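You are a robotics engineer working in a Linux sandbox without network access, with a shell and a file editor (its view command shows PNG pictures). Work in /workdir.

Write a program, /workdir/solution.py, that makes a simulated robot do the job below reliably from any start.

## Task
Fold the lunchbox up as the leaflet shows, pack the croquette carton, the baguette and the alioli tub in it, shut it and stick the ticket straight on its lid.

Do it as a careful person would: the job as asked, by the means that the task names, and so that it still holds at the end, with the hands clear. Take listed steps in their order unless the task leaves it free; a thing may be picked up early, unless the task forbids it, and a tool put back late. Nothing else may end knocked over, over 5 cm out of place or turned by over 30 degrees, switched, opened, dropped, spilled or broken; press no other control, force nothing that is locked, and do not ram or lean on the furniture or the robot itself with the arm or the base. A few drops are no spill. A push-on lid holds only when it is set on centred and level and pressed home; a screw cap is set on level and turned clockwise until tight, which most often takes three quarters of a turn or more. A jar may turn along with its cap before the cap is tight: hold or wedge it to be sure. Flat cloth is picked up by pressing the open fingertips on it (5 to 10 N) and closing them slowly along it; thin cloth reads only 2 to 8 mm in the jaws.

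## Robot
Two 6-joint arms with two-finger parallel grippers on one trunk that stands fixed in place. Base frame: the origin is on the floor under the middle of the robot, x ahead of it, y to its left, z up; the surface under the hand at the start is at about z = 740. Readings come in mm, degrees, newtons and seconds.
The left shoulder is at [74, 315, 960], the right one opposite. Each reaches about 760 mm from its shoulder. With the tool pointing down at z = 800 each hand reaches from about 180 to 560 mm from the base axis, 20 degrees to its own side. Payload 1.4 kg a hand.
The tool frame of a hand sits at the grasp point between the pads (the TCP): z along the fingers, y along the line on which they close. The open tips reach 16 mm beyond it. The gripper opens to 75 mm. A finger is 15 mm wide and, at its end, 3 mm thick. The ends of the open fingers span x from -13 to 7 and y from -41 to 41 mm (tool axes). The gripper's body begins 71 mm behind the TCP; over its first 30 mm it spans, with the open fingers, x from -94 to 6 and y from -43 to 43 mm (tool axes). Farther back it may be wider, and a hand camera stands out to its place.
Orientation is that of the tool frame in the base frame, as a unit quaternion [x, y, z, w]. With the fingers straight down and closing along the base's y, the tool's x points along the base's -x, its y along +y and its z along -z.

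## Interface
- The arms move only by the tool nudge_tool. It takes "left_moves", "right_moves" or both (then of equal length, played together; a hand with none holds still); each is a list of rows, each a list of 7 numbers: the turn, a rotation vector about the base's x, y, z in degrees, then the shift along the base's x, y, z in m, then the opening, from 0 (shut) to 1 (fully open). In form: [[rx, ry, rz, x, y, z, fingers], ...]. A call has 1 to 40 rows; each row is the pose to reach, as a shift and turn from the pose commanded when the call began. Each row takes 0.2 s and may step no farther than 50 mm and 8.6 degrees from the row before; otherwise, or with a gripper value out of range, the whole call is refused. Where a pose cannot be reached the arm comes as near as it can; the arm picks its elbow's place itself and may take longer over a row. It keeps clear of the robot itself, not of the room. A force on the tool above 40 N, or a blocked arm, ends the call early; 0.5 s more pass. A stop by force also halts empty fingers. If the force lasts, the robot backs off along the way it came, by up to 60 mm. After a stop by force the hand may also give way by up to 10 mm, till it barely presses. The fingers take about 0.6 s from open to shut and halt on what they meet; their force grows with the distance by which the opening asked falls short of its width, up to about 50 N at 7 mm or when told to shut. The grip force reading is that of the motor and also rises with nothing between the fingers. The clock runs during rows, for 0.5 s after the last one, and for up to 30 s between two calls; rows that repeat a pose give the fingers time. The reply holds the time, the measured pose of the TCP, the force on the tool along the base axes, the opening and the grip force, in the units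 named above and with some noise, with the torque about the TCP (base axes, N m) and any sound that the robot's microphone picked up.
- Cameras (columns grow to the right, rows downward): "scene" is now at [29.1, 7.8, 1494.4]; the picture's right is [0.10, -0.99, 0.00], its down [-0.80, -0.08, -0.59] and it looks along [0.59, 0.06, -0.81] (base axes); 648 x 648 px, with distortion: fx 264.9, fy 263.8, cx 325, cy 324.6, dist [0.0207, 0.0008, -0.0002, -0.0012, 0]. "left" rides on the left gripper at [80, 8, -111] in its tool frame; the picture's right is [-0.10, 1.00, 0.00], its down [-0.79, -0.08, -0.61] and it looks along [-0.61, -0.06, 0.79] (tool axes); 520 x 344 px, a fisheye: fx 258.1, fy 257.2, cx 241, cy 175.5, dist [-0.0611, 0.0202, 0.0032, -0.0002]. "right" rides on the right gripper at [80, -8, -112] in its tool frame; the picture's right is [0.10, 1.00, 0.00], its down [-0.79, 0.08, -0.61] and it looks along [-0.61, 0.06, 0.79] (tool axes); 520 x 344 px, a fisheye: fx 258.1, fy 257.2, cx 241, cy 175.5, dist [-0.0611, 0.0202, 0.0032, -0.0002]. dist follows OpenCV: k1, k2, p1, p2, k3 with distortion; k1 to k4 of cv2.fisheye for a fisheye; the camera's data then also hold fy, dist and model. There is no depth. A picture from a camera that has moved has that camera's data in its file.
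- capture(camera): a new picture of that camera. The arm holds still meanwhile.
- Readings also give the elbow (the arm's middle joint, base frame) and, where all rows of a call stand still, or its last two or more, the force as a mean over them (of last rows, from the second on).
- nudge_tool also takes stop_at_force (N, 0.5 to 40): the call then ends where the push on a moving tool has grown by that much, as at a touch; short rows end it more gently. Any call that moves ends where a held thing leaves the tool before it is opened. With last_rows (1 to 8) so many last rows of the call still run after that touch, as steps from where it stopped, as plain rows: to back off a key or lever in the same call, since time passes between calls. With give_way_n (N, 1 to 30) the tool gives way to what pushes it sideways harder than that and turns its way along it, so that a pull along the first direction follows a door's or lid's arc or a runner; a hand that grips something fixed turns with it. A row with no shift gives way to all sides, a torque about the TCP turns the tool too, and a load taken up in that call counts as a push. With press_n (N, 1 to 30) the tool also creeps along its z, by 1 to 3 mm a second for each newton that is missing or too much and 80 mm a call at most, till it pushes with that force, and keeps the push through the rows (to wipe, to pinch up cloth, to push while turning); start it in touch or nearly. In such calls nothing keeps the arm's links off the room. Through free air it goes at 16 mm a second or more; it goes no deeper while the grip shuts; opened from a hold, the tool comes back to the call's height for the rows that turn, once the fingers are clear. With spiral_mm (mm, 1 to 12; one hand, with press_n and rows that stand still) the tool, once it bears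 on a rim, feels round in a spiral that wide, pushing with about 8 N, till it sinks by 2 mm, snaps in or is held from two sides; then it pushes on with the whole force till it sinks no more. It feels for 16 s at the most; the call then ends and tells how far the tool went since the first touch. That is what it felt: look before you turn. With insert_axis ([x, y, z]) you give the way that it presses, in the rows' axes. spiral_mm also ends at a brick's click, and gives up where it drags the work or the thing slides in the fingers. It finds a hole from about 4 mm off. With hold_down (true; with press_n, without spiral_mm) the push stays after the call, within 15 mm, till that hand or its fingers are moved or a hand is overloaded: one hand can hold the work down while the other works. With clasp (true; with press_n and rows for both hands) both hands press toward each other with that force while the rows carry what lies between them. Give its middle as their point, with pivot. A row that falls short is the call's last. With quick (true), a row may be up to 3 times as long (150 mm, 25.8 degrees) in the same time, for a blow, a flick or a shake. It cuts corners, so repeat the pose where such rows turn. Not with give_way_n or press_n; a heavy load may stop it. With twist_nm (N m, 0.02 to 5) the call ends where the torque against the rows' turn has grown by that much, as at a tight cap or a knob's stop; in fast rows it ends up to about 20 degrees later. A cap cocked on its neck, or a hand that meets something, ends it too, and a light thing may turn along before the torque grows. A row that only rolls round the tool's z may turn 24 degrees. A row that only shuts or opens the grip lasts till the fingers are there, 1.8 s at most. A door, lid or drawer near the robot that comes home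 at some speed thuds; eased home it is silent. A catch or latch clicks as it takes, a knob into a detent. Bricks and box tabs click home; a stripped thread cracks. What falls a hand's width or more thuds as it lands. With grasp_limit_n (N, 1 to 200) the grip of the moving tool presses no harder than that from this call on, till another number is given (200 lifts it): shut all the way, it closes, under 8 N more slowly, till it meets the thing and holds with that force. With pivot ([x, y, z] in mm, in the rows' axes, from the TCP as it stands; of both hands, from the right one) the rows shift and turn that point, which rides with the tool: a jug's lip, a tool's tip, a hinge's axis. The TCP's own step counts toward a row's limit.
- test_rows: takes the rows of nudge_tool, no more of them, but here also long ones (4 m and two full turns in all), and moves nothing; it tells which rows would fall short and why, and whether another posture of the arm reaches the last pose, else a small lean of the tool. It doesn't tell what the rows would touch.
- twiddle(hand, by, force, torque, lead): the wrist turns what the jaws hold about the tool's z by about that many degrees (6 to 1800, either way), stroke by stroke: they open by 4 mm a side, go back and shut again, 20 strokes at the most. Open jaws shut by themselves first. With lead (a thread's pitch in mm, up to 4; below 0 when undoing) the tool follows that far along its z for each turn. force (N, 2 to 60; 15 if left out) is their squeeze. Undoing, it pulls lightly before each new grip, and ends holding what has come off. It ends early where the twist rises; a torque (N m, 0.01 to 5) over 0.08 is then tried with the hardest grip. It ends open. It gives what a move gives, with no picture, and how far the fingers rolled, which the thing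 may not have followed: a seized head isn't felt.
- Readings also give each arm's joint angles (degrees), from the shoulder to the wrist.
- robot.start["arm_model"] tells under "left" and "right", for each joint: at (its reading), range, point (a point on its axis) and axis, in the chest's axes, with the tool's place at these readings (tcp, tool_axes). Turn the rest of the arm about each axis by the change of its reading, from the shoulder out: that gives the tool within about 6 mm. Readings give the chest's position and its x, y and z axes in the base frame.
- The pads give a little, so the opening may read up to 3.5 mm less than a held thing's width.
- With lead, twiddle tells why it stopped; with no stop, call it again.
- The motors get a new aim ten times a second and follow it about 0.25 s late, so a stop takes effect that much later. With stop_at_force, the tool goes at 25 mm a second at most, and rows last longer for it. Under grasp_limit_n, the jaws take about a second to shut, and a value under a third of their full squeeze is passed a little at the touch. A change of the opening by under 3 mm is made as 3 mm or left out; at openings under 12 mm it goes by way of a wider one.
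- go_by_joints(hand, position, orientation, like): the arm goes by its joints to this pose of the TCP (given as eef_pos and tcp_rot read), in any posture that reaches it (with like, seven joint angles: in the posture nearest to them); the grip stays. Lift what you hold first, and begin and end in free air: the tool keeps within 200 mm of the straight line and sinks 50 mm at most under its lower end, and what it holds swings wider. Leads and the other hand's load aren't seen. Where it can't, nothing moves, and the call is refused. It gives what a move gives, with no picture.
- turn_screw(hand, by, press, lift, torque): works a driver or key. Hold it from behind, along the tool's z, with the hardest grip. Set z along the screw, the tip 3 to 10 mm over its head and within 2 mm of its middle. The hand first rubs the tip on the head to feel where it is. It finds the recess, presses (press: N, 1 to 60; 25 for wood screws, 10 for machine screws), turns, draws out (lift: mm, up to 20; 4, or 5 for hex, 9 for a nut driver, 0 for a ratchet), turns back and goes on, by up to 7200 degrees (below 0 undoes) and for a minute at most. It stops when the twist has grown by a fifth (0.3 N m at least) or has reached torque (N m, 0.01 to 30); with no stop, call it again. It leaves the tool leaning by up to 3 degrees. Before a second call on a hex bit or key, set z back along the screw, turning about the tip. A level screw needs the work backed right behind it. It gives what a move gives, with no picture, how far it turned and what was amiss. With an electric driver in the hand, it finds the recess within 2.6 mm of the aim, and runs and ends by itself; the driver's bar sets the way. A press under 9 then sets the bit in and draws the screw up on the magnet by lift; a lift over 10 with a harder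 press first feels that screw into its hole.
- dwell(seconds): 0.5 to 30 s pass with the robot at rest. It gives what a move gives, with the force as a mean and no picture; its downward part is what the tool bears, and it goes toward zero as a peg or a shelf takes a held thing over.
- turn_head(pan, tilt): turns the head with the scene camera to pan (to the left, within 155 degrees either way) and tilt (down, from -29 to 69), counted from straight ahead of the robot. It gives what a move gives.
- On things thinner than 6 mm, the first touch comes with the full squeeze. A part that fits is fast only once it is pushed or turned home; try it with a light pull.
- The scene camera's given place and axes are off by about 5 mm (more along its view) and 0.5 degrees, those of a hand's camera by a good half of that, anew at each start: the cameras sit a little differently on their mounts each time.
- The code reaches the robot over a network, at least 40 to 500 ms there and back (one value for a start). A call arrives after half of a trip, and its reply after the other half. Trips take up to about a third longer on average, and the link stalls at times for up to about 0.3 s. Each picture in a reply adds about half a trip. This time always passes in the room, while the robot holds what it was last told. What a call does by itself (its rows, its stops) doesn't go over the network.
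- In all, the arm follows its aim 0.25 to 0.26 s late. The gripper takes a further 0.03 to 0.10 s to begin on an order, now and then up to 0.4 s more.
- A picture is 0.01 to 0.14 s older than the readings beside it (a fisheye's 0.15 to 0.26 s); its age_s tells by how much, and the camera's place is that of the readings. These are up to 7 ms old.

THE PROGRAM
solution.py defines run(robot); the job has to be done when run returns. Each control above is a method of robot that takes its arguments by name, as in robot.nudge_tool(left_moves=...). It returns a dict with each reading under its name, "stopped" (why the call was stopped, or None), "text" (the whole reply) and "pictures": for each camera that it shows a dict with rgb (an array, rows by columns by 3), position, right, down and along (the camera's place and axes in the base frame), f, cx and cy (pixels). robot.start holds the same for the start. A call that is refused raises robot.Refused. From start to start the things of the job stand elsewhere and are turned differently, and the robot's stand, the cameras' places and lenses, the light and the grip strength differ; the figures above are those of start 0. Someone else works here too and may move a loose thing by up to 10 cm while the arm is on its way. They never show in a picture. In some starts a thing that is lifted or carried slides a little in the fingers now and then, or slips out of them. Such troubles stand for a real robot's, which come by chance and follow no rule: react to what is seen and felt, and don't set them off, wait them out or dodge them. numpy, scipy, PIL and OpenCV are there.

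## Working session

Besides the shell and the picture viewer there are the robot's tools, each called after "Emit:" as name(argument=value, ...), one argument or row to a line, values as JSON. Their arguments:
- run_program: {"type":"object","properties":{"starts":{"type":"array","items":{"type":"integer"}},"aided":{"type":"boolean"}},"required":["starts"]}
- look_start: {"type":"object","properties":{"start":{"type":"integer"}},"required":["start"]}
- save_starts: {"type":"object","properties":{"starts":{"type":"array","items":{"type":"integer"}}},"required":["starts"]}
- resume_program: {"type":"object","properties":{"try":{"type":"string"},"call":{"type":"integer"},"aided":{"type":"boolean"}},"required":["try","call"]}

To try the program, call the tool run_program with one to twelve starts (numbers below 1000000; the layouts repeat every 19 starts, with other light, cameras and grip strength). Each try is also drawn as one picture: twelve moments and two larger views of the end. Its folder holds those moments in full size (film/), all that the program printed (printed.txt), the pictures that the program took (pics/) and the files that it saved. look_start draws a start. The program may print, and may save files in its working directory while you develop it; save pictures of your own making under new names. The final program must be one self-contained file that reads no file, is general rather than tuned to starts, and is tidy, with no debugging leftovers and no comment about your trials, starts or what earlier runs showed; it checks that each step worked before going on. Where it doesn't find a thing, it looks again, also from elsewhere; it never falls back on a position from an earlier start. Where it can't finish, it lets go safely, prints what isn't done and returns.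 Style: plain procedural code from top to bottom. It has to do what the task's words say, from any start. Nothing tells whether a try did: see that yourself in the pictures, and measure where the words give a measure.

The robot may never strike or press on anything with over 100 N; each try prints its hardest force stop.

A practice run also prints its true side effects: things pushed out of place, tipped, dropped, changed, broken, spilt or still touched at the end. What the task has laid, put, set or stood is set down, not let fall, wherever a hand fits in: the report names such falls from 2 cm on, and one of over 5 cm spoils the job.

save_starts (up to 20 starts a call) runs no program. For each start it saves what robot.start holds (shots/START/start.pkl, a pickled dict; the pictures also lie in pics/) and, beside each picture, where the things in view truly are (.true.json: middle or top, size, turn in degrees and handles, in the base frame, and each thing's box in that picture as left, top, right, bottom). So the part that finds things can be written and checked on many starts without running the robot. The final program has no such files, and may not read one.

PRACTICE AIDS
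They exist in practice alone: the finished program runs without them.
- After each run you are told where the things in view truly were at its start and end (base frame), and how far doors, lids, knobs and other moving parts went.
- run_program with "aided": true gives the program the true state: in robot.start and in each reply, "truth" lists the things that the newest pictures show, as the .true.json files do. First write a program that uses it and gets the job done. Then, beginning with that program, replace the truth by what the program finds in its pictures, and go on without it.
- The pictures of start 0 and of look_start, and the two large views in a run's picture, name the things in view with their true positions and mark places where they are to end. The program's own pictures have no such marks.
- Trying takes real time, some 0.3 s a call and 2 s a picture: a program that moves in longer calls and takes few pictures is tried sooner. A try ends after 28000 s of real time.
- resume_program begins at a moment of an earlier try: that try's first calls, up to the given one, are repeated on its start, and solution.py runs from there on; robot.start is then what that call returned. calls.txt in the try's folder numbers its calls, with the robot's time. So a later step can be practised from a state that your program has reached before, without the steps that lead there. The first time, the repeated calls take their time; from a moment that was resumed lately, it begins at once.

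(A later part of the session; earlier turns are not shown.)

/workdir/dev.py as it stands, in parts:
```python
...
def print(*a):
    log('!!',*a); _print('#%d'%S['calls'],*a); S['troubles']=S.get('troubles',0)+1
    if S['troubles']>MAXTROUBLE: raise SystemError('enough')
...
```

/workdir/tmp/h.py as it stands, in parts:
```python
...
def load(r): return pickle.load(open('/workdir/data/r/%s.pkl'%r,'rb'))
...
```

```bash
cd /workdir && cat src/d_tray.py
```

```text
# ---------------------------------------------------------------- folding the tray
# A crease springs back by almost half, so ears are folded right over, and walls are held until the sides lock them.

WALL_SPRING = 0.006


def land(hand, p, R, gap, height=110):
    go(hand, hover(hand, p + height * UP, R, gap), way(p + 12 * UP, R, speed=120))
    settle(hand)
    go(hand, way(p, speed=15))


def anchor(hand, u, v, swing, tilt, press):
    """Holds the lunchbox down with the fingertips."""
    R, place = held(180, swing, tilt), (u, v, 3.7 + 4 * sin(swing))
    go(hand, hover(hand, at(*place) + 100 * UP, R, 10), squeeze=200)
    look()
    go(hand, way(at(*place) + 12 * UP, R, speed=120), way(at(*place), speed=20), way(force=-press * UP, rows=3))
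    probe("anchored", hand)


def hold_base(hand):
    if S["anchor"] != hand:
        if S["anchor"]:
            stand_by(OTHER[hand])
        anchor(hand, 20, SIDE[hand] * 55, 10, -SIDE[hand] * 8, 14)
        S["anchor"] = hand


def stand_by(hand, swing=10):
    if S["anchor"] == hand:
        S["anchor"] = None
    if goal_pose(hand)[0][2] < TABLE + 100:
        lift(hand)
    go(hand, hover(hand, at(-30, SIDE[hand] * 180, 165), held(180, swing)))


def grip_card(hand):
    go(hand, way(gap=0, rows=5), squeeze=200)
    probe("gripped", hand)
    require(0.9 < gap_of(hand) < 7, "the " + hand + " hand missed the card")


def slide_box(x):
    """Slides the lunchbox under a fingertip of each hand until it lies square, so far ahead."""
    def over(hand, height, force=(0, 0, 0), **options):
        return dict(hover(hand, at(*spots[hand], height), held(180, swing, -SIDE[hand] * 6), 0), force=vec(*force), **options)

    goal = vec(x, 0, 0) + S["station"]
    for _ in range(4):
        if np.all(np.abs(S["box"] - goal) < (10, 16, 5)):
            return
        flat = max(fold("left back ear"), fold("right back ear")) < 30
        u = np.clip(350 - S["box"][0], -5, 150) if flat else -15
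        swing = 0 if fold("back") < 10 else 14 if fold("back") < 50 else 25
        spots = {hand: (u, SIDE[hand] * (76 if flat else 68)) for hand in HANDS}
        move({hand: [over(hand, 120)] for hand in HANDS}, 200)
        look()
        move({hand: [over(hand, 14, speed=120), over(hand, 3, speed=15), over(hand, 3, -6 * UP, rows=3)] for hand in HANDS})
        spots = {hand: in_box(tip_pose(hand)[0])[:2] for hand in HANDS}
        start, pulls = S["box"], {}
        ways = {hand: [] for hand in HANDS}
        for k in (0.25, 0.5, 0.75, 1):
            S["box"] = start + (goal - start) * k
            for hand in HANDS:
                pulls[hand] = 1.8 * unit(over(hand, 3)["p"] - tip_pose(hand)[0])
                ways[hand].append(over(hand, 3, pulls[hand] - 6 * UP, speed=50))
        for _ in range(3):
            move({hand: w + w[-1:] for hand, w in ways.items()})
            for hand in HANDS:
                pulls[hand] = pulls[hand] + np.clip(0.15 * (goal_pose(hand)[0] - tip_pose(hand)[0]), -2, 2) * (1, 1, 0)
                ways[hand] = [over(hand, 3, pulls[hand] - 6 * UP)]
        probe("slid", *HANDS)
        move({hand: [over(hand, 3, -5 * UP, rows=2), over(hand, 18, speed=50), over(hand, 130)] for hand in HANDS})
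        look()
    require(np.all(np.abs(S["box"] - goal) < (15, 25, 7)), "the lunchbox would not slide into place")


def find_edge(hand, w):
    """Lands beside a flat flap and slides the fingertip along the table against its edge."""
    inward = along(0, -SIDE[hand], 0)
    land(hand, w["p"] - 10 * inward, w["R"], 75)
    push = 7 * inward - 2 * UP
    brace(OTHER[hand], goal_pose(OTHER[hand])[0], -2 * inward - (22 + S[OTHER[hand]]["force"][2]) * UP)
    go(hand, way(force=-3 * UP, rows=2), way(w["p"], force=push, speed=20), way(force=push, rows=2))
    probe("edge", hand)


def get_under_edge(hand, w):
    """Lets the flap that was lifted by its edge spring back, and takes the fingertip down beside it again."""
    outward = along(0, SIDE[hand], 0)
    p = w["p"] + 14 * outward
    go(hand, way(goal_pose(hand)[0] + 12 * UP + 10 * outward), way(p + 50 * UP, w["R"]), way(p + 8 * UP, speed=80), way(p, speed=20))


def fingertip(hand, u, out, height, push=0.0, press=0.0, gap=75, lean=6, swing=0, finger=1, **options):
    """A way for the outer (1) or inner (-1) fingertip, so far out on the hand's own side of the box."""
    s = SIDE[hand]
    R, lever = held(180, swing, -s * lean), finger * s * gap / 2
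    return way(at(u, s * out, height) - lever * R[:, 1], R, gap, along(0, -s * push, -press), lever=lever, **options)


def fold_back_ear(hand):
    def on_ear(angle, radius, push=0.0, below=0.0, speed=35, **options):
        S["folds"][hand + " back ear"] = angle
        off = 3.0 * (angle > 80)
        height = radius * sin(angle) - 2 * off * min(0, cos(angle)) - below
        return fingertip(hand, 88, 99.8 + radius * cos(angle) + off * sin(angle), height, push, speed=speed, **options)

    slide_box(325)
    go(hand, hover(hand, at(0, SIDE[hand] * 190, 150), held(180), 75))
    anchor(OTHER[hand], 85, -SIDE[hand] * 63, 0, SIDE[hand] * 8, 18)
    if fold(hand + " back ear") < 12:
        find_edge(hand, on_ear(0, 54.7))
        go(hand, *[on_ear(angle, 56.7, push, speed=100) for angle, push in ((10, 7), (25, 7), (40, 6.5), (52, 5.5))])
        probe("lifted", hand)
    get_under_edge(hand, on_ear(17, 57, below=14))
    go(hand, *[on_ear(angle, 57, push, 14) for angle, push in ((19, 2), (26, 4), (38, 3.5), (50, 2.5), (65, 1.5), (80, 1))])
    probe("up", hand)
    go(hand, on_ear(100, 42, 0.5, gap=60, lean=12), on_ear(125, 40, 0.5, press=0.5, gap=40, lean=20),
       on_ear(150, 40, 0.5, press=2, gap=30, lean=26), on_ear(175, 40, press=7, gap=25, lean=28))
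    probe("flat", hand)
    go(hand, on_ear(140, 40, gap=30, lean=24), way(on_ear(103, 90, gap=40, lean=15)["p"], speed=100))
    S["folds"][hand + " back ear"] = 92
    lift(OTHER[hand])
    look()


def on_back_ear(hand, angle, press=0.0, moment=0.0, **options):
    """A way for the hand that holds its back ear, with the back wall at that angle."""
    S["folds"]["back"] = angle
    p = at(61.5 + 33 * cos(angle) - 30 * sin(angle), SIDE[hand] * 99.3, 1.5 + 33 * sin(angle) + 30 * cos(angle))
    return way(p, held(180, angle - S[hand]["lag"]), None, -press * UP, along(0, -moment, 0), **options)


def grip_back_ear(hand, lag):
    S[hand]["lag"] = lag
    w = on_back_ear(hand, fold("back"), speed=60)
    go(hand, hover(hand, w["p"] - 90 * w["R"][:, 2], w["R"], 45), way(w["p"] - 40 * w["R"][:, 2], w["R"]))
    settle(hand)
    go(hand, w)
    grip_card(hand)


def spring(angle):
    """The moment with which a wall's crease resists while it is first folded that far."""
    return WALL_SPRING * (angle - max(0.36 * angle, 0.55 * (angle - 8)))


def raise_back_wall(hand, top, press=3.0):
    angles = np.linspace(fold("back"), top, 2 + int(abs(top - fold("back")) / 8))[1:]
    go(hand, *[on_back_ear(hand, angle, press, spring(angle), speed=70) for angle in angles])
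    probe("raised", hand)


def leave_back_ear(hand):
    go(hand, way(gap=30, rows=3), way(goal_pose(hand)[0] + along(-20, 0, 45)), hover(hand, at(-35, SIDE[hand] * 150, 170), held(180, 25)))


def crease_back_wall():
    slide_box(325)
    stand_by("left", 25)
    grip_back_ear("right", 4)
    raise_back_wall("right", 58)
    grip_back_ear("left", 36)
    S["box"] = vec(400, 0, 0) + S["station"]
    move({hand: [on_back_ear(hand, 58, 2, 0.1, speed=70)] for hand in HANDS})
    probe("carried", "left")
    leave_back_ear("right")
    raise_back_wall("left", 90)
    go("left", *[on_back_ear("left", angle, 2, WALL_SPRING * (angle - 40), speed=70) for angle in range(82, 37, -11)])
    leave_back_ear("left")
    look()


def pinch_front_wall(top, swing, height):
    """One left fingertip stands by the crease, the other presses on the wall's edge, and the hand tips over the first."""
    rest = fold("front")
    inset, flat = 7 + 63 * (1 - cos(rest)), rest < 5
    foot = at(inset - 61.5, 84, 3)

    def standing(tilt, width, gap=None, **options):
        turn = swing * max(0, tilt - 10) / (top - 10)
        R = held(90, turn, -tilt)
        return way(foot - width / 2 * R[:, 1] + 4 * sin(turn) * UP, R, gap, -20 * UP, lever=width / 2, **options)

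    start = -1.5 if flat else 0.5
    w = standing(start, 75, rows=4)
    land("left", w["p"], w["R"], 75, height)
    go("left", w)
    go("left", standing(start, 70, 0, rows=6), squeeze=12 if flat else 8)
    probe("pinched", "left")
    require(gap_of("left") > 50, "the fingers missed the front wall's edge")
    width, (p, R) = gap_of("left") + 2, tip_pose("left")
    foot[:2] += 0.7 * (p + width / 2 * R[:, 1] - foot)[:2]
    tilts = [tilt for tilt in (-0.5, 0.5, 1.5, 3, 5, 7.5, *np.arange(11, top, 4.5), top) if flat or tilt >= 5]
    for low, high, squeeze in ((-5, 13, 12 if flat else 8), (13, 25, 8), (25, 90, 6)):
        ways = [standing(tilt, width - inset * (1 - cos(tilt + rest + 8) / cos(rest + 8))) for tilt in tilts if low < tilt <= high]
        if ways:
            go("left", *ways, squeeze=squeeze)
    probe("tipped", "left")


def end_pinch():
    relax("left")
    go("left", way(tip_pose("left")[0] + 3 * UP, gap=75, rows=3), squeeze=200)
    return tip_pose("left")[0]


def on_front_wall(angle, lean, press=0.0, moment=0.0, push=0.0, **options):
    S["folds"]["front"] = angle
    p = at(-61.5 - 42 * cos(angle), -46, 1.5 + 42 * sin(angle))
    return way(p, held(270, 30, lean), None, along(push, 0, -press), along(0, moment, 0), **options)


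def crease_front_wall():
    if not np.all(np.abs(S["box"] - S["station"] - (400, 0, 0)) < (20, 25, 7)):
        slide_box(398)
    stand_by("right")
    for count in range(7):
        if fold("front") > 15:
            break
        pinch_front_wall(*((24, 0) if fold("front") < 5 else (38, 10)), 45 if count else 110)
        go("left", way(end_pinch() + along(-3, 0, 27), held(90, 5, 15), speed=80))
        S["folds"]["front"] = 8 if fold("front") < 5 else 22
        look()
    pinch_front_wall(38, 24, 45 if count else 110)
    require(gap_of("left") > 30, "the front wall slipped out of the fingers")
    w = on_front_wall(63, -26, speed=60)
    go("right", way(w["p"] + 90 * UP, w["R"], 75), way(w["p"] + 35 * UP))
    settle("right")
    go("right", w)
    grip_card("right")
    p = end_pinch()
    go("left", way(p + along(-3, 20, 27), held(90, 30, 33), speed=80), way(p + along(0, 80, 87), held(100, 25, 15)))
    stand_by("left")
    S["box"] = vec(368, 0, 0) + S["station"]
    go("right", on_front_wall(75, -15, 2, 0.2, -1, speed=50))
    probe("carried", "right")
    hold_base("left")
    ways = []
    for angle in (90, 105, 120, 132, 139):
        press = spring(angle) / 0.09 + max(0, angle - 100) / 5
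        ways.append(on_front_wall(angle, angle - 90, press, spring(angle) + 0.042 * press * cos(angle), speed=60))
    go("right", *ways)
    probe("stroke", "right")
    go("right", *[on_front_wall(angle, angle - 90, 1, WALL_SPRING * (angle - 79), speed=60) for angle in (120, 100, 79)])
    go("right", way(gap=30, rows=3), way(goal_pose("right")[0] + along(-12, -10, 70), speed=100))
    look()


def fold_front_ear(hand):
    s = SIDE[hand]
    R = held(180 - 80 * s, 10)

    def on_ear(angle, radius, gap, behind=20):
        S["folds"][hand + " front ear"] = max(0, angle)
        wall = -61.5 - 60 * cos(fold("front")) * np.interp(angle, (10, 120), (1, 0.2))
        p = at(wall + radius * sin(angle) - 8 * cos(angle) - gap / 2, s * (99.8 + radius * cos(angle) + behind), 45)
        return way(p, R, gap, 1.5 * along(cos(angle), -s * sin(angle), 0), speed=45)

    hold_base(OTHER[hand])
    p = on_ear(-25, 30, 0)["p"]
    go(hand, hover(hand, p + 70 * UP, R, 0), way(p + 25 * UP, R))
    settle(hand)
    go(hand, way(p, speed=60), on_ear(10, 30, 0), on_ear(35, 30, 22), on_ear(60, 30, 40),
       on_ear(90, 30, 48, 17), on_ear(120, 30, 48, 12), on_ear(140, 38, 44, 6))
    probe("swept", hand)
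    p = at(-60, s * 72, 45)
    go(hand, way(p + along(6, 0, 0), gap=26, rows=2), way(p, gap=0, rows=5), squeeze=25)
    probe("clamped", hand)
    S["folds"][hand + " front ear"] = 88
    go(hand, way(p + along(8, 0, 0), gap=38, rows=3), way(p + along(10, s * 10, 35), speed=80),
       way(p + along(10, s * 60, 70), held(180 - 50 * s, 10)), squeeze=200)
    look()


def on_side(hand, outer, curl, length, push=0.0, press=0.0, u=0, below=0.0, speed=45, **options):
    """A way for a fingertip so far along the inner wall, which is curled by so much against the outer wall."""
    S["folds"].update({hand + " outer": outer, hand + " top": curl / 2, hand + " inner": curl / 2})
    lengths, angles = vec(63.1, 6.8, length, 1.5), outer + vec(0, curl / 2, curl, curl - 90)
    return fingertip(hand, u, 103.2 + lengths @ cos(angles), 1.5 + lengths @ sin(angles) - below, push, press, speed=speed, **options)


def crease_side(hand):
    def on_wall(*place, **options):
        return on_side(hand, *place, u=-4, **options)

    hold_base(OTHER[hand])
    go(hand, hover(hand, at(-4, SIDE[hand] * 210, 140), held(180), 75))
    if fold(hand + " outer") + curl_of(hand) < 14:
        find_edge(hand, on_wall(0, 0, 59.2))
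        go(hand, *[on_wall(outer, curl, 60, push + S["attempt"]) for outer, curl, push in ((2, 8, 7), (4, 18, 7.5), (6, 30, 7.5), (8, 40, 7), (9, 50, 6), (10, 58, 5))])
        probe("lifted", hand)
        brace(OTHER[hand], at(0, 0, 0))
    get_under_edge(hand, on_wall(0, 17, 61.2, below=15))
    go(hand, *[on_wall(outer, curl, 61.2, push, below=15, lean=lean) for outer, curl, push, lean in (
        (0, 20, 2, 6), (1, 30, 3.5, 8), (5, 42, 3.5, 12), (12, 48, 3.5, 16), (22, 50, 3, 16), (35, 50, 3, 12), (50, 46, 2.5, 6))])
    probe("up", hand)
    go(hand, on_wall(64, 44, 45, 2), on_wall(76, 44, 42, 2))
    probe("up", hand)
    go(hand, on_wall(55, 30, 50, speed=100), on_wall(38, 20, 61, speed=100), way(on_wall(38, 20, 61)["p"] + along(0, SIDE[hand] * 10, 50)))
    look()


def hold_walls():
    """The right hand stands the back wall up; the left palm presses the front ear down, and its fingers clamp both left ears."""
    def on_front_ear(angle, press=0.0, height=0.0, **options):
        S["folds"]["front"] = angle
        R, wall = held(180, 51), turned(S["box"][2]) @ rot([0, angle - 90, 0])
        palm, force = R @ (PALM - TIP), wall @ vec(0.2 * press, 0, -press)
        return way(at(-61.5, 99.8, 1.5 + height) + wall @ vec(18, 0, 60) - palm, R, None, force, cross(palm, force) / 1000, **options)

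    stand_by("right", 30)
    stand_by("left", 30)
    look()
    if fold("back") < 30:
        grip_back_ear("right", fold("back") - 8)
        raise_back_wall("right", 55)
        leave_back_ear("right")
        S["folds"]["back"] = 36
        look()
    grip_back_ear("right", 36)
    raise_back_wall("right", 89, 6)
    rest = fold("front")
    w = on_front_ear(rest, height=10, speed=60)
    go("left", hover("left", w["p"] + along(-20, 0, 95), w["R"], 30), way(w["p"] + along(-10, 0, 55), w["R"]))
    look()
    w = on_front_ear(rest, height=10, speed=60)
    settle("left")
    go("left", w)
    settle("left")
    go("left", on_front_ear(rest, 3, speed=15), *[on_front_ear(angle, 7, speed=12) for angle in np.linspace(rest, 90, 4)], on_front_ear(90, 7, rows=3))
    go("left", dict(on_front_ear(90, 7, rows=5), gap=0), squeeze=200)
    probe("tight", "left")
    require(0.9 < gap_of("left") < 7, "the left hand missed the ears")
    S["box"] = vec(398 + S["station"][0], 0, 0)
    move({"left": [on_front_ear(90, 1, speed=40), on_front_ear(90, 5, rows=3)], "right": [on_back_ear("right", 89, 1, speed=40)]})
    probe("carried", *HANDS)
    leave_back_ear("right")
    look()


def astride_side(hand, outer, curl, length, push, press, gap, lean=0, **options):
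    swing = np.interp(curl, (140, 165), (42, 48))
    return on_side(hand, outer, curl, length, push, press, 20, gap=gap, lean=lean, swing=swing, finger=-1, **options)


def roll_side(hand):
    """Stands the outer wall up and rolls the inner wall over the ears."""
    outer, curl = fold(hand + " outer"), curl_of(hand)
    w = astride_side(hand, outer, curl, 26, 0, 0, 0, 18)
    p = w["p"] + along(0, SIDE[hand] * 42, 0)
    go(hand, hover(hand, p + 70 * UP, w["R"], 0), way(p, w["R"], speed=100))
    settle(hand)
    for outer, least, *rest in ((55, 20, 28, 1, 0, 0, 18), (72, 28, 30, 1.5, 0, 0, 14), (88, 40, 32, 2, 1, 20, 8), (90, 65, 33, 1, 2, 45, 3),
                                (90, 90, 34, 0, 3, 60), (90, 115, 35, 0, 4, 54), (90, 140, 36, 0, 4, 38), (90, 150, 44, 0, 3, 36), (90, 158, 52, 0, 3, 32)):
        follow(hand, astride_side(hand, outer, max(curl, least), *rest))
        probe("roll %d" % least, hand)


def latch_side(hand):
    """Squeezes the rolled side flat and presses it down with the palm until its tabs click home."""
    def pressing(press, gap):
        return way(gap=gap, force=-press * UP, torque=cross(w["R"] @ (PALM - TIP), -press * UP) / 1000, rows=4)

    w, clicks = dict(astride_side(hand, 90, 180, 48, 0, 1, 10, rows=5), gap=0), S["clicks"]
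    for _ in range(4):
        go(hand, w, way(force=-UP, rows=4), squeeze=200)
        probe("squeezed", hand)
        if gap_of(hand) < 11:
            break
        go(hand, pressing(3, gap_of(hand) + 4))
    require(5 < gap_of(hand) < 14, "the " + hand + " side would not close")
    go(hand, dict(pressing(4, 0), p=w["p"] - 4 * UP), pressing(14, 0), squeeze=8)
    probe("pressed", hand)
    for press in (16, 20, 24):
        if S["clicks"] == clicks:
            go(hand, pressing(press, 0), pressing(press, 13))
            probe("eased", hand)
            go(hand, dict(pressing(12, 13), rows=1), pressing(12, 0), pressing(press, 0), squeeze=22)
            probe("pressed", hand)
    relax(hand)
    go(hand, way(gap=30, rows=3), way(w["p"] + along(-25, 0, 75)), squeeze=200)
    look()
    require(latched(hand), "the " + hand + " side sprang open")
    p = at(-12, SIDE[hand] * 97.5, 68)
    go(hand, way(p + 20 * UP, held(180, 22), 0), way(p + 5 * UP))
    settle(hand)
    go(hand, way(p, speed=15), way(force=-12 * UP, rows=2), way(force=-28 * UP, rows=4))
    probe("tip press", hand)
    go(hand, way(rows=3), way(p + along(-15, 0, 40), held(180, 25)))
    look()


def let_go(hand, gap, *shifts):
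    relax(hand)
    p = tip_pose(hand)[0]
    go(hand, way(gap=gap, rows=3), *[way(p + along(*shift), speed=100) for shift in shifts], squeeze=200)


def hold_right_side():
    p = at(-5, -99.8, 30)
    go("right", hover("right", p + along(-10, 0, 70), held(180, 30), 38), way(p, speed=60), way(gap=0, rows=4), way(force=-6 * UP, rows=2), squeeze=30)


def close_right_side():
    hold_walls()
    roll_side("right")
    latch_side("right")


def close_left_side():
    hold_right_side()
    if goal_pose("left")[0][2] < TABLE + 60:
        let_go("left", 30, (-15, 0, 40), (-25, 0, 100))
    stand_by("left", 30)
    look()
    roll_side("left")
    latch_side("left")
    let_go("right", 38, (-10, 0, 80))
    move({hand: [hover(hand, at(-60, SIDE[hand] * 200, 200), held(180, 20))] for hand in HANDS})
    look()
```

```bash
cd /workdir && cat src/e_pack.py src/f_lid.py src/g_ticket.py
```

```text
# ---------------------------------------------------------------- the food

# The squeeze that each bears, how high the fingertips take it, its place in the box, and the hand's lean there.
FOODS = {"baguette": dict(squeeze=3.5, height=9, place=(32, -16), lean=15),
         "croquette carton": dict(squeeze=7, height=21, place=(-17, -28), lean=-3),
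         "alioli tub": dict(squeeze=7, height=30, place=(-12, 57), lean=0)}


def from_shoulder(p):
    return norm(p[:2] - S["left"]["points"][0][:2])


def others_on_table(name):
    return [other for other in FOODS if other != name and other not in S["packed"]]


def fits(name, p, R, gap):
    """Whether the left hand gets there without touching the robot, the lunchbox or other food."""
    cloud = (np.concatenate(hand_shapes(gap)) - TIP) @ R.T + p
    rims = box_rims(panel_frames(S["box"], S["folds"]))
    return (posture("left", p, R) is not None and posture("left", p - 45 * R[:, 2] + 25 * UP, R) is not None
            and np.all((cloud[:, 0] > 200) | (cloud[:, 2] > 875)) and cloud[:, 2].min() > TABLE
            and np.all(norm(rims[rims[:, 2] > TABLE + 8, None] - cloud) > 10)
            and all(distance_to(other, cloud) > 3 for other in others_on_table(name)))


def grasp_pose(name, bottom, camera, swing, lean=0):
    R = attitude(camera, swing, lean)
    return bottom + (FOODS[name]["height"] + 4 * sin(swing)) * UP - 9 * sin(swing) * vec(cos(camera), sin(camera), 0), R


def plan_grasp(name):
    """The azimuth, swing and gap with which the left hand can take the food, or None."""
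    p, yaw = above(S["things"][name], 0), S["things"][name][2]
    turns = [0, -30, 30, -60, 60, -90, 90] if name == "alioli tub" else sorted((wrapped(yaw + k - bearing("left", p)) for k in (0, 180)), key=abs)
    for gap in (75, SIZES[name][1] + 14):
        for swing in (*range(12, 55, 6), 0):
            for turn in turns:
                if fits(name, *grasp_pose(name, p, bearing("left", p) + turn, swing), gap):
                    return bearing("left", p) + turn, swing, gap
    return None


def pull_nearer(name):
    """Hooks two fingertips behind the food and draws it toward the shoulder; False if they cannot get there."""
    p, yaw = above(S["things"][name], 14), S["things"][name][2]
    camera = bearing("left", p) + (0 if name == "alioli tub" else wrapped(yaw + 90 - bearing("left", p), 180))
    pull = vec(cos(camera), sin(camera), 0)
    behind = p - (SIZES[name][1] / 2 + 32) * pull
    swing = next((a for a in range(24, 55, 3) if fits(name, behind, attitude(camera, a), 45)), None)
    if swing is None or from_shoulder(p) < 520:
        return False
    R = attitude(camera, swing)
    go("left", *travel("left", above(behind + 50 * pull, 130), R, 45), hover("left", behind + 45 * UP, R, speed=100), squeeze=200)
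    spot(name)
    settle("left")
    go("left", way(behind, R, speed=40))
    settle("left")
    probe("behind", "left")
    goal = behind + (from_shoulder(p) - 475) * vec(cos(bearing("left", p)), sin(bearing("left", p)), 0)
    R = attitude(camera, 24)
    go("left", *[hover("left", p, R, speed=45) for p in np.linspace(behind, goal, 5)[1:]])
    probe("pulled", "left")
    go("left", hover("left", goal - 8 * pull + 30 * UP, R, speed=60), hover("left", above(goal, 130), R))
    return True


def shut_gently(name):
    for _ in range(7):
        before = gap_of("left")
        go("left", way(gap=0, rows=4), squeeze=FOODS[name]["squeeze"])
        if before - gap_of("left") < 1:
            return


def holds(name):
    return gap_of("left") > 0.55 * SIZES[name][1]


def pick(name, may_clear=True):
    """Takes the food up in the left hand and tells the hand's swing."""
    for _ in range(4):
        find_things()
        plan = plan_grasp(name)
        if plan:
            break
        if not pull_nearer(name):
            require(may_clear and others_on_table(name), "the " + name + " is out of reach")
            set_aside(min(others_on_table(name), key=lambda other: distance_to(other, above(S["things"][name], 0))), False)
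    require(plan, "the " + name + " is out of reach")
    camera, swing, gap = plan
    p, R = grasp_pose(name, above(S["things"][name], 0), camera, swing)
    go("left", *travel("left", above(p - 60 * R[:, 2], 140), R, gap), way(p - 45 * R[:, 2] + 30 * UP, R), squeeze=200)
    yaw = S["things"][name][2]
    spot(name)
    p, R = grasp_pose(name, above(S["things"][name], 0), camera + wrapped(S["things"][name][2] - yaw, 180), swing)
    for back, speed in ((35, 60), (18, 40), (0, 30)):
        go("left", way(p - back * R[:, 2], R, speed=speed))
        settle("left")
    shut_gently(name)
    probe("gripped", "left")
    require(holds(name), "the fingers missed the " + name)
    S["held"] = (name, swing)
    go("left", way(p + 25 * UP, speed=40), hover("left", p + 55 * UP - 25 * R[:, 2] * (1, 1, 0), R, speed=80))
    probe("lifted", "left")
    return swing


def carry(p, R):
    go("left", *travel("left", p, R, speed=130))
    require(holds(S["held"][0]), "the " + S["held"][0] + " slipped out of the fingers")


def set_down(p, R):
    settle("left")
    probe("above", "left")
    follow("left", way(p + UP, R, 0, speed=30), limit=2, stride=18)
    probe("down", "left")
    S["held"] = None
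    go("left", way(gap=gap_of("left") + 6, rows=3), squeeze=200)
    go("left", way(p - 25 * R[:, 2], speed=30), way(p - 75 * R[:, 2], speed=80), way(above(p - 75 * R[:, 2], 130)))
    probe("left", "left")


def footprint():
    """The rims of the blank all along its way from where it lies to where it is folded."""
    boxes = [*np.linspace(S["box"], vec(325, 0, 0) + S["station"], 12), *np.linspace(vec(325, 0, 0), vec(405, 0, 0), 4) + S["station"]]
    return np.concatenate([box_rims(panel_frames(box, {"back": 35 * (k > 12)})) for k, box in enumerate(boxes)])


def put_on_table():
    """Sets the held food down on a free place near the left arm."""
    name, swing = S["held"]
    rims = box_rims(panel_frames(S["box"], S["folds"])) if fold("left outer") > 70 else footprint()
    best = (-1, None)
    for y in range(240, 461, 20):
        for x in range(500, 319, -30):
            outline = block(-SIZES[name] / 2, SIZES[name] / 2, 9) + vec(x, y, TABLE + 20)
            S["things"][name] = vec(x, y, 0)
            room = min([35, distance_to(name, rims)] + [distance_to(other, outline) for other in others_on_table(name)])
            if room > best[0] and fits(name, *grasp_pose(name, vec(x, y, TABLE), 180, swing), 75):
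                best = (room, vec(x, y, 0))
    require(best[0] > 0, "there is no room for the " + name)
    S["things"][name] = best[1]
    p, R = grasp_pose(name, above(best[1], 0), 180, swing)
    carry(above(p, goal_pose("left")[0][2] - TABLE), R)
    set_down(p, R)


def set_aside(name, may_clear=True):
    pick(name, may_clear)
    put_on_table()


def in_the_way():
    rims = footprint()
    return sorted((name for name in FOODS if distance_to(name, rims) < 28), key=lambda name: from_shoulder(S["things"][name]))


def clear_table():
    """Chooses where to fold, clear of the robot and the feeder, and moves the food that lies there."""
    find_things()
    offsets = [(true_chain(hand, q)[0] - chain(hand, q)[0])[0] for hand in HANDS for q in [posture(hand, vec(350, 0, 760), attitude(180))]]
    for y in range(0, 41, 10):
        S["station"] = vec(max(offsets[0] - 2, offsets[1] - 10, -5), y, 0)
        if distance_to("feeder", box_rims(panel_frames(vec(400, 0, 0) + S["station"], {}))) > 40:
            break
    probe("station", S["station"], offsets)
    for name in in_the_way():
        if name in in_the_way():
            set_aside(name)
    find_things()


def pack(name):
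    swing = pick(name)
    if swing > 30:
        put_on_table()
        swing = pick(name)
    go("left", hover("left", above(goal_pose("left")[0], 100), speed=100))
    carry(at(-15, 215, 110), held(90, swing))
    look()
    p, R = grasp_pose(name, at(*FOODS[name]["place"], 3), S["box"][2] + 90, swing, FOODS[name]["lean"])
    carry(above(p, 110), R)
    go("left", way(p + 68 * UP, speed=80))
    set_down(p, R)
    S["packed"].append(name)
    go("left", way(at(-20, 200, 150)))


# ---------------------------------------------------------------- the lid

def lid_lean():
    """How far the lid leans forward from upright."""
    return fold("back") + fold("lid") - 90


def beside_lid(hand, out, forward, gap, **options):
    """A way for a hand that comes from the side, with its front fingertip so far ahead of the lid."""
    height, swing = {"left": (110, 74), "right": (132, 56)}[hand]
    u = 62 - (height - 64.5) * sin(lid_lean()) - forward + gap / 2
    return way(at(u, SIDE[hand] * out, height), held(180 - 90 * SIDE[hand], swing), gap, **options)


def come_beside_lid(hand, w):
    if norm(goal_pose(hand)[0] - w["p"]) > 75:
        go(hand, *travel(hand, w["p"] + 40 * UP, held(180 - 90 * SIDE[hand], 35), w["gap"]), squeeze=200)
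    go(hand, w)


def clamp_lid():
    come_beside_lid("left", beside_lid("left", 175, 20, 40))
    look()
    go("left", beside_lid("left", 165, 20, 40))
    settle("left")
    go("left", beside_lid("left", 79, 20, 40, speed=70))
    settle("left")
    grip_card("left")


def leave_lid(hand):
    relax(hand)
    out = abs(in_box(tip_pose(hand)[0])[1])
    go(hand, beside_lid(hand, out, 18, 30, rows=2), beside_lid(hand, out, 64, 75, rows=4))
    probe("opened", hand)
    go(hand, beside_lid(hand, 110, 64, 75, speed=60), beside_lid(hand, 175, 50, 75, speed=100))


def fold_wing(hand, top=154):
    def on_wing(angle, radius, gap, push):
        S["folds"][hand + " wing"] = angle
        return beside_lid(hand, 91.7 + radius * cos(angle) + 2 * sin(angle), radius * sin(angle) - 2 * cos(angle), gap,
                          force=-push * along(cos(angle), SIDE[hand] * sin(angle), 0), lever=-SIDE[hand] * gap / 2, speed=45)

    come_beside_lid(hand, beside_lid(hand, 175, -22, 0))
    go(hand, beside_lid(hand, 122, -22, 0, speed=80))
    settle(hand)
    for place in ((0, 30, 0, 0.5), (25, 31, 0, 2), (50, 32, 18, 2.5), (75, 33, 44, 2.5), (100, 34, 46, 2.5), (125, 35, 38, 2.5), (top, 36, 36 * sin(top) + 3.5, 1.2)):
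        follow(hand, on_wing(*place), braced=True, limit=2.5)
        probe("wing %d" % place[0], hand)
    brace(OTHER[hand], at(0, 0, 0))
    S["folds"][hand + " wing"] = 82
    leave_lid(hand)
    look()


def on_tuck(knee, angle, radius, gap=0.0, lean=None, push=0.0, press=0.0, moment=0.0, rows=1):
    """A way for the right hand's upper fingertip on the outside of the tuck flap, whose crease is at u = knee."""
    S["folds"]["tuck"] = angle
    lean = angle if lean is None else lean
    p = at(knee - radius * sin(angle) - gap / 2 * cos(lean), 10, 184.5 + radius * cos(angle) - gap / 2 * sin(lean))
    force = along(-push * cos(angle), 0, -push * sin(angle) - press)
    return way(p, held(270, 42, -lean), gap, force, along(0, -moment, 0), -gap / 2, 60, rows)


def crease_tuck():
    """Folds the tuck flap while the left hand holds the lid, and ends with the flap in the right hand."""
    p, R = tip_pose("left")
    p, normal = in_box(p), R[:, 1] @ turned(S["box"][2])
    knee = p[0] - normal[1:] @ (vec(10, 184.5) - p[1:]) / normal[0]
    w = on_tuck(knee, 0, 17)
    go("right", way(at(45, -190, 215), held(270, 45), 45), way(w["p"] + along(0, -100, 20), w["R"]), way(w["p"], speed=80))
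    settle("right")
    grip_card("right")
    brace("left", w["p"], torque=along(0, 0.15, 0))
    go("right", *[on_tuck(knee, angle, 17, moment=0.27) for angle in (15, 40, 62, 80)])
    probe("rolled", "right")
    brace("left", w["p"])
    go("right", on_tuck(knee, 45, 20, 0, 50), on_tuck(knee, 40, 30, 30, 60), on_tuck(knee, 45, 41, 30, 70))
    for angle, push in ((70, 3.5), (95, 6), (115, 6), (135, 6), (150, 6)):
        follow("right", on_tuck(knee, angle, 41, 30, 76, push), limit=2.5, braced=True)
        probe("push %d" % angle, "right")
    brace("left", w["p"])
    go("right", on_tuck(knee, 125, 41, 30, 76, 2), on_tuck(knee, 95, 41, 36, 76), on_tuck(knee, 85, 24, 40, 77),
       on_tuck(knee, 79, 22, rows=4), on_tuck(knee, 79, 22, press=9, rows=2))
    probe("handle", "right")


def crease_lid_flaps():
    clamp_lid()
    fold_wing("right")
    crease_tuck()
    leave_lid("left")
    fold_wing("left")
    relax("right")
    p = tip_pose("right")[0] - 8 * UP
    go("right", way(p, held(270, 42, -72), 41, rows=4), way(p + along(-55, -30, 0), held(270, 42, -66), speed=80))
    S["folds"]["tuck"] = 85
    look()


def on_knee(lean, press, clear=0.0, speed=50, rows=1):
    """A way for the back of the right hand's lower finger on the crease between lid and tuck flap."""
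    S["folds"]["lid"] = lean
    p = at(80 - 121 * sin(lean), 0, 63.5 + 120 * cos(lean) + clear + np.interp(lean, (73, 90), (0, 5)))
    return way(p, held(270, 42, -52), 0, along(-0.44 * press * max(0, 1 - lean / 25), 0, -press), speed=speed, rows=rows)


def crease_lid():
    start = lid_lean()
    w = on_knee(start, 0, 25, 120)
    go("right", *travel("right", above(at(-30, -40, 0), 245), w["R"], 0, 100), w, on_knee(start, 0, 8))
    settle("right")
    go("right", on_knee(start, 0, speed=20), on_knee(start, 5, rows=2))
    for lean, press in ((12, 5), (25, 4.5), (40, 4), (60, 3), (81, 3.5)):
        if lean > start:
            follow("right", on_knee(lean, press), limit=2, stride=20)
            probe("lid %d" % lean, "right")
    go("right", on_knee(60, 0.5), on_knee(45, 0, 20))
    look()


def astride_knee(lean, tuck, radius=42.0, gap=None, tilt=None):
    """A way for the right hand with one fingertip on the tuck flap and the other on the lid."""
    S["folds"].update(lid=lean, tuck=tuck)
    knee = vec(62 - 120 * sin(lean), -5, 64.5 + 120 * cos(lean))
    on_lid, on_flap = (vec(cos(angle), 0, sin(angle)) for angle in (lean, lean + tuck))
    tip = knee + radius * vec(-sin(lean + tuck), 0, cos(lean + tuck)) + 1.5 * on_flap
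    tilt = max(0, lean + tuck / 2 - 90) if tilt is None else tilt
    gap = gap or (1.5 + (knee - tip) @ on_lid) / cos(lean - tilt)
    force = -max(0, lean - 45) / 10 * on_lid - max(0, tuck - 88) / 12 * on_flap
    return way(at(*tip + gap / 2 * vec(cos(tilt), 0, sin(tilt))), held(270, 18, -tilt), gap, along(*force), speed=50)


def on_lid(lean, press, rows=1):
    """A way for the right hand's back fingertip on the outside of the lid."""
    S["folds"].update(lid=lean, tuck=90)
    p = at(62 - 95 * sin(lean) + 2 * cos(lean) - 33 * cos(20), -5, 64.5 + 95 * cos(lean) + 2 * sin(lean) - 33 * sin(20))
    return way(p, held(270, 15, -20), 66, -press * UP, lever=-33, speed=45, rows=rows)


def shut_lid():
    start = lid_lean()
    w = astride_knee(start, 80, gap=70, tilt=start - 32)
    go("right", *travel("right", w["p"] + along(-15, 0, 50), w["R"], 70, 120), way(w["p"] + along(-8, 0, 25)))
    settle("right")
    go("right", w)
    probe("astride", "right")
    for place in ((start + 2, 100), (max(start + 3, 54), 112), (59, 113), (64, 112, 38), (70, 106, 31)):
        follow("right", astride_knee(*place), limit=2)
        probe("lid %d" % place[0], "right")
    for lean in (73, 81, 89):
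        follow("right", on_lid(lean, 3), limit=3)
        probe("lid %d" % lean, "right")
    go("right", on_lid(90, 8), on_lid(90, 8, 3), on_lid(90, 15), on_lid(90, 15, 3))
    probe("pressed", "right")
    go("right", way(rows=3), way(goal_pose("right")[0] + 25 * UP, speed=40), way(at(0, -60, 230), held(250, 35)))
    look()


# ---------------------------------------------------------------- the ticket

def at_ticket_end(back=0.0, height=0.0, lean=57, **options):
    """A way for the right hand to the end of the ticket that stands out from the feeder."""
    yaw = S["things"]["ticket"][2]
    R = attitude(yaw + 90, -22, lean)
    return way(above(S["things"]["ticket"], 75 + height) + turned(yaw) @ vec(-26, 0, 0) - back * R[:, 2], R, **options)


def take_ticket():
    find_things()
    w = at_ticket_end(30, 90, 25)
    go("right", *travel("right", w["p"], w["R"], 44), at_ticket_end(35, 20, 50), squeeze=200)
    spot("ticket")
    for w in (at_ticket_end(25, 0, 52, speed=80), at_ticket_end(speed=40)):
        go("right", w)
        settle("right")
    go("right", way(gap=0, rows=5))
    probe("gripped", "right")
    go("right", at_ticket_end(0, 20, speed=30), at_ticket_end(-5, 38, speed=30), at_ticket_end(-5, 80, speed=30))
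    probe("peeled", "right")


def dab(u, press):
    p = at(u, -20, 66.5)
    go("left", way(p + 22 * UP, held(90, 30), 18, speed=80), way(p + 5 * UP, speed=50), way(p, speed=20),
       way(force=-press * UP, rows=3), way(force=-press * UP, rows=3))
    probe("dab", "left")


def end_dab():
    go("left", way(rows=2), way(goal_pose("left")[0] + 20 * UP, speed=40))


def stick_ticket():
    take_ticket()
    go("left", *travel("left", at(5, 120, 190), held(100, 50), 75), squeeze=200)
    go("right", way(at(-15, -20, 160), held(90, -22, 57), speed=120))
    look()
    for height, u in ((130, -18), (112, -18), (100, -18), (90, -20), (80, -22), (73, -23)):
        go("right", way(at(u, -20, height), held(90, -22, 57), speed=30))
        settle("right")
        probe("lower", "right")
    go("left", way(at(22, 10, 130), held(90, 30), 22))
    dab(22, 5)
    go("right", way(goal_pose("right")[0] + along(2, 0, 6), gap=15, rows=3), way(at(-32, -20, 79), speed=25), way(at(-50, -30, 79), speed=25))
    probe("back", "right")
    go("right", way(at(-45, -170, 150), held(130, -10, 30)))
    for u in (2, -18, -24):
        end_dab()
        dab(u, 6)
    end_dab()
    go("left", way(at(0, 30, 130)))
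    look()
    S["stuck"] = True
```

```bash
cd /workdir && cat tmp/h.py tmp/mock.py tmp/lg.py tmp/ed.py; cat tmp/t2.py; ls runs | tail -30; du -sh runs data; df -h /workdir | tail -1
```

```text
import glob,pickle,copy,sys,time
_s=''.join(open(f).read() for f in sorted(glob.glob('/workdir/src/*.py')))
exec(compile(_s,'src','exec'))
def probe(*a): pass
np.set_printoptions(precision=1,suppress=True,linewidth=200)
def load(r): return pickle.load(open('/workdir/data/r/%s.pkl'%r,'rb'))
class Fake:
    class Refused(Exception): pass
    def __init__(s,vs): s.vs=vs
    def capture(s,camera):
        v=next(v for v in s.vs if v['camera']==camera); p=dict(v['pic']); p['rgb']=cv2.imdecode(p['rgb'],1); return dict(pictures={camera:p})
def enter(D,i):
    e=D['events'][i]; S.clear(); S.update(copy.deepcopy(e['before'])); vs=D['views'][e['first']:e['last']]
    S['robot']=Fake(vs); S['last']={h+'_finger_gap':vs[0]['gaps'][h] for h in HANDS}
    for h in HANDS: S[h]['q']=vs[0]['q'][h]
    return e
def crop(v,im,centre,size=400):
    if v['camera']=='scene':
        c=project(v,centre[None])[0].round().astype(int); return cv2.getRectSubPix(im,(480,344),tuple(map(float,c*2)))
    return cv2.resize(im,None,fx=.5,fy=.5,interpolation=cv2.INTER_AREA)[::-1,::-1]
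def overlay(v,box,folds,draw=True):
    im=cv2.resize(v['rgb'],None,fx=2,fy=2,interpolation=cv2.INTER_CUBIC)
    if draw:
        cs,_=cv2.findContours(cv2.resize(v['hidden'],None,fx=2,fy=2),cv2.RETR_LIST,cv2.CHAIN_APPROX_NONE); cv2.drawContours(im,cs,-1,(0,120,255),1)
        fr=panel_frames(box,folds); P=box_rims(fr); d=first_hit(fr,v['pose'][0],P-v['pose'][0])[0]
        ok=((1-d)*norm(P-v['pose'][0])<4)&((P-v['pose'][0])@v['pose'][1][:,2]>10)
        for p in project(v,P[ok]): cv2.circle(im,tuple((p*2+.5).round().astype(int).tolist()),1 if v['camera']=='scene' else 2,(0,255,0),-1)
    return crop(v,im,above(box,0)+vec(40,0,0))
def sheet(rows,name='/workdir/tmp/a.png'): cv2.imwrite(name,np.vstack([np.hstack(r) for r in rows])[:,:,::-1])
Fake.dwell=lambda s,**k:None
def take(r): pass
import json
def enter_start(n):
    st=pickle.load(open('/workdir/shots/%d/start.pkl'%n,'rb'))
    class R:
        start=st
        def capture(s,camera): return dict(pictures={camera:st['pictures'][camera]})
    S.clear(); setup(R()); d={}
    for f in glob.glob('/workdir/shots/%d/pics/*.true.json'%n):
        T=json.load(open(f)); d.update({t['name']:t for t in (T if isinstance(T,list) else T['things'])})
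    return d
def plan_rgb(v,low,high,h,step):
    return np.dstack([plan_view(dict(v,c=v['rgb'][:,:,k].astype(float)),'c',low,high,h,step)[0] for k in range(3)]).astype(np.uint8)[::-1,::-1].copy()
import pickle,numpy as np
K={}; exec(open('tmp/v1/core.py').read(),K)
class Mock:
    class Refused(Exception): pass
    def __init__(s,n):
        s.start=pickle.load(open(f'shots/{n}/start.pkl','rb'))
        import json,glob
        d={}
        for f in glob.glob(f'shots/{n}/pics/*.true.json'):
            T=json.load(open(f)); T=T if isinstance(T,list) else T['things']; d.update({t['name']:t for t in T})
        s.start['truth']=list(d.values())
        K['setup'](s); s.q={h:K['S'][h]['q'].copy() for h in K['HANDS']}; s.g={h:1 for h in s.q}; s.t=0
    def reply(s):
        r={k:v for k,v in s.start.items() if k not in('pictures','arm_model')}; r.update(time=s.t,text='',stopped=None)
        for h,q in s.q.items():
            r[h+'_joint angles']=[q[0],q[1],0,*q[2:]]; r[h+'_eef_pos']=list(K['chain'](h,q)[0]); r[h+'_finger_gap']=max(2.1,75*s.g[h])
        return r
    def nudge_tool(s,**k):
        for h in s.q:
            if h+'_moves' in k:
                p,R=K['chain'](h,s.q[h])[:2]; n=len(k[h+'_moves'])
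                for r in k[h+'_moves']:
                    s.q[h]=K['solve'](h,p+1000*np.array(r[3:6]),K['rot'](r[:3])@R,s.q[h],K['chain'])[0]; s.g[h]=r[6]
        s.t+=0.2*n+0.8; return s.reply()
    def dwell(s,**k): return s.reply()
    def go_by_joints(s,**k): return s.reply()
    def capture(s,camera): return dict(pictures={camera:s.start['pictures'][camera]},text='',truth=s.start['truth'])
if __name__=='__main__':
    import sys,os; G={}; exec(compile(open('solution.py').read(),'solution.py','exec'),G)
    G['require']=lambda *a:None
    for n in sys.argv[1:]:
        m=Mock(int(n)); os.makedirs('tmp/mk',exist_ok=True); os.chdir('tmp/mk')
        G['STEPS'][:]=[(t,f,a,(lambda c:lambda *a:c.append(1) or len(c)>1)([])) for t,f,a,d in G['STEPS']]
        G['run'](m); print(n,m.t); os.chdir('../..')
# usage: lg.py RUNGLOB steps(comma) [maxlines] [regex]
import sys,re,glob
steps=[int(s) for s in sys.argv[2].split(',')] if sys.argv[2]!='-' else range(99); mx=int(sys.argv[3]) if len(sys.argv)>3 else 40; rx=sys.argv[4] if len(sys.argv)>4 else ''
for f in sorted(glob.glob('runs/%s/log.txt'%sys.argv[1])):
    print('##',f.split('/')[1]); step=-1; old={}; n=0
    for l in open(f):
        l=l.rstrip()
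        if l.startswith('====='): step=int(l.split()[1]); n=0; 
        if rx and not re.search(rx,l) and not l.startswith('!!'): continue
        if step not in steps: continue
        new={k:int(v) for k,v in re.findall(r'(\w+)=(-?\d+)',l)}
        l=re.sub(r' ?\w+=-?\d+','',l); ch=[]
        for k,v in new.items():
            if abs(old.get(k,999)-v)>2: ch.append('%s%d'%(k,v)); old[k]=v
        if new:
            for k in list(old):
                if k not in new: ch.append(k+'.'); del old[k]
        l=re.sub(r' \d+\.\ds$','',l); l=re.sub(r'(#\d+) t\d+',r'\1',l)
        l=re.sub(r'\[([-\d. ]+)\]',lambda m:'['+','.join('%d'%round(float(x)) for x in m.group(1).split())+']',l)
        l=l.replace('moved [0,0,0]','').replace('| [0,0,0]','|').replace(' e [','e[').replace(' F [','F[')
        n+=1
        if n<=mx: print(re.sub(' +',' ',l).strip(),*ch)
import re,glob
def sub(name,new):
    for f in glob.glob('/workdir/src/*.py'):
        s=open(f).read(); m=re.search(r'^def %s\(.*?(?=^\S|\Z)'%name,s,re.S|re.M)
        if m:
            s=s[:m.start()]+(new.strip('\n')+'\n\n\n' if new.strip() else '')+s[m.end():]; open(f,'w').write(s.rstrip('\n')+'\n'); return
    raise SystemExit('no def '+name)
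def rep(old,new,count=1):
    hits=[f for f in glob.glob('/workdir/src/*.py')+['/workdir/dev.py'] if old in open(f).read()]
    n=sum(open(f).read().count(old) for f in hits)
    if n!=count: raise SystemExit('%d hits for %r'%(n,old))
    for f in hits: s=open(f).read(); open(f,'w').write(s.replace(old,new))
exec(open('/workdir/tmp/h.py').read())
NAMES={4:['left back ear'],5:['right back ear'],6:['back'],7:['front'],8:['right front ear'],9:['left front ear'],10:['left outer','left top'],11:['right outer','right top'],17:['right wing','tuck','left wing'],18:['lid'],19:['lid']}
rng=np.random.default_rng(0); E=[]; Q=[]
def probe(t,q): Q.append(q)
for a in sys.argv[1:]:
    r,*sel=a.split(':'); D=load(r)
    for i,e in enumerate(D['events']):
        if e['kind'] not in('look',) or e['truth']['box'] is None or (sel and i not in eval(sel[0])): continue
        enter(D,i); t=e['truth']; names=NAMES.get(e['step'],[])
        S['folds']={k:v+rng.normal()*1.5 for k,v in S['folds'].items() if abs(v)>1.5}
        t0=time.time(); msg=''
        try: look(*names)
        except Trouble as x: msg=str(x)[13:24]
        d=S['box']-t['box']; E.append(d); q=Q[-1]
        bad={k:(round(fold(k)),round(v)) for k,v in t['folds'].items() if abs(fold(k)-v)>(6 if k.endswith(('ear','wing','tuck')) else 3.5) and not k.endswith(('top','inner'))}
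        for h in HANDS:
            if h+' top' in t['folds'] and h+' inner' in t['folds']:
                c=t['folds'][h+' top']+t['folds'][h+' inner']
                if abs(c-curl_of(h))>8: bad[h+' curl']=(round(curl_of(h)),round(c))
        if sel or bad or norm(d)>2.7 or q<0.7 or msg: print(r,i,'s%d'%e['step'],d,q,bad or '',msg)
print(len(E),np.median(E,0),np.percentile(np.abs(E),90,axis=0))
068_start13
068_start3
068_start5
068_start6
069_start0
069_start1
069_start5
069_start6
070_start10
071_start10
072_start0
072_start1
072_start13
072_start16
072_start2
072_start5
073_start1
073_start2
073_start5
074_start0
074_start13
074_start16
074_start5
075_start5
076_start5
077_start5
078_start5
079_start5
080_start5
081_start5
2.0G	runs
814M	data
/dev/vda        252G  4.4G   77G   6% /
```

```bash
cd /workdir && python3 tmp/lg.py '081*' 14,15,16,20 40 'in box|=====|down|look|spot|things' | cut -c1-170; cat tmp/t8.py; python3 - <<'E'
import pickle
D=pickle.load(open('data/r/081_5.pkl','rb'))
print([(i,e['kind'][:2],e['step']) for i,e in enumerate(D['events'])])
E
```

```text
## 081_start5
===== 14 pack the baguette #391
things e12 #396 None bag[665,351,151] err[0,0,0] z15 t0 cro[653,222,-86] err[0,0,0] z16 t0 ali[469,387,42] err[0,0,0] z22 t0 tic[604,-301,-8] err[0,0,0] z75 t0
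spot baguette e13 #401 None bag[665,351,151] err[0,0,0] z15 t0
look e14 #425 [402,-4,1] RI98 RT82
down #435 l [35,-23,18]e[3,-2,3] r0F[0,0,0] g 36.9 |
===== 15 pack the croquette carton #438
things e15 #443 None bag[442,-24,91] err[0,0,0] z18 t0 cro[653,222,-86] err[0,0,0] z16 t0 ali[469,387,42] err[0,0,0] z22 t0 tic[604,-301,-8] err[0,0,0] z75 t0
spot croquette carton e16 #448 None cro[653,222,-86] err[0,0,0] z16 t0
things e17 #462 None bag[442,-24,91] err[0,0,0] z18 t0 cro[564,228,-85] err[0,0,0] z16 t0 ali[469,387,42] err[0,0,0] z22 t0 tic[604,-301,-8] err[0,0,0] z75 t0
spot croquette carton e18 #467 None cro[564,228,-85] err[0,0,0] z16 t0
look e19 #489 [404,-3,0] moved [2,1,-1]
in box bag[37,-21] y1 z18 t0
down #499 l [-19,-29,25]e[-2,1,-1] r1F[2,-1,-1] g 51.3 | lid-3
===== 16 pack the alioli tub #502
things e20 #507 None bag[443,-24,92] err[0,0,0] z18 t0 cro[385,-32,-89] err[0,0,0] z19 t0 ali[469,387,42] err[0,0,0] z22 t0 tic[604,-301,-8] err[0,0,0] z75 t0
spot alioli tub e21 #512 None ali[469,387,42] err[0,0,0] z22 t0
look e22 #531 [406,-3,1] moved [1,0,1] lid.
in box bag[37,-22] y1 z18 t0 cro[-21,-29] y0 z19 t0
down #541 l [-15,58,34]e[-2,2,0] r1F[0,-1,-1] g 53.1 | lid-4
===== 20 stick the ticket on #689
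things e29 #694 None bag[443,-24,92] cro[385,-32,-89] ali[469,387,42] tic[604,-301,-8] err[0,0,0] z75 t0
spot ticket e30 #699 None tic[604,-301,-8] err[0,0,0] z75 t0
look e31 #717 [405,-2,1] LW89 lid91 RW89 tuck89 RI. RT.
in box tic[3,-16] y0 z143 t38
look e32 #747 [405,-2,1]
in box tic[0,-18] y1 z64 t2
exec(open('/workdir/tmp/h.py').read())
n='baguette'; V=[]; ims=[]
for r in '073_1 074_13 074_0 073_2 074_16 081_5'.split():
    D=load(r)
    for i,e in enumerate(D['events']):
        if i==0: enter(D,i); V.append((snap('scene'),e['truth']['things'][n]))
        if e['kind']=='spot':
            enter(D,i); m=e['args'][0]; t=e['truth']['things'].get(m)
            if t is None: continue
            v=snap('right' if m=='ticket' else 'left')
            if m==n: V.append((v,t))
            LOOKS[n]=('tone',10,2.6)
            s,p=find_thing(v,m,t+vec(3,3,2),20,12); d=p-t; d[2]=wrapped(d[2],180)*(m!='alioli tub'); eye=v['pose'][0]-above(t,0)
            print(r,i,m[:4],'dist %.0f h %.0f'%(norm(eye[:2]),eye[2]),'radial,lat,yaw',np.r_[(d*[1,1,0]@turned(heading(-eye)))[:2],d[2]],'%.2f'%s)
            if r=='081_5': ims.append(v['rgb'][::-1,::-1])
        if r=='081_5' and i in(14,19,22,31): enter(D,i); ims.append(snap('right' if i==31 else 'left')['rgb'][::-1,::-1])
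for L,W,h,pw in ((129,41,10,2.6),(129,44,10,2.6),(125,44,10,2.6),(129,44,10,2.2),(129,44,10,3),(129,47,10,2.6),(129,44,13,2.6)):
    SIZES[n]=vec(L,W,31); LOOKS[n]=('tone',h,pw); o=[(v['camera']=='scene',*find_thing(v,n,t,12,5),t) for v,t in V]
    print(L,W,h,pw,[np.mean([(100*s,norm((p-t)[:2])) for c,s,p,t in o if c==k],0) for k in (1,0)])
sheet([ims[:3],ims[3:6],ims[6:9]])
[(0, 'lo', 10), (1, 'lo', 11), (2, 'lo', 11), (3, 'lo', 12), (4, 'lo', 12), (5, 'lo', 12), (6, 'lo', 12), (7, 'lo', 12), (8, 'lo', 13), (9, 'lo', 13), (10, 'lo', 13), (11, 'lo', 13), (12, 'th', 14), (13, 'sp', 14), (14, 'lo', 14), (15, 'th', 15), (16, 'sp', 15), (17, 'th', 15), (18, 'sp', 15), (19, 'lo', 15), (20, 'th', 16), (21, 'sp', 16), (22, 'lo', 16), (23, 'lo', 17), (24, 'lo', 17), (25, 'lo', 17), (26, 'lo', 17), (27, 'lo', 18), (28, 'lo', 19), (29, 'th', 20), (30, 'sp', 20), (31, 'lo', 20), (32, 'lo', 20)]
```

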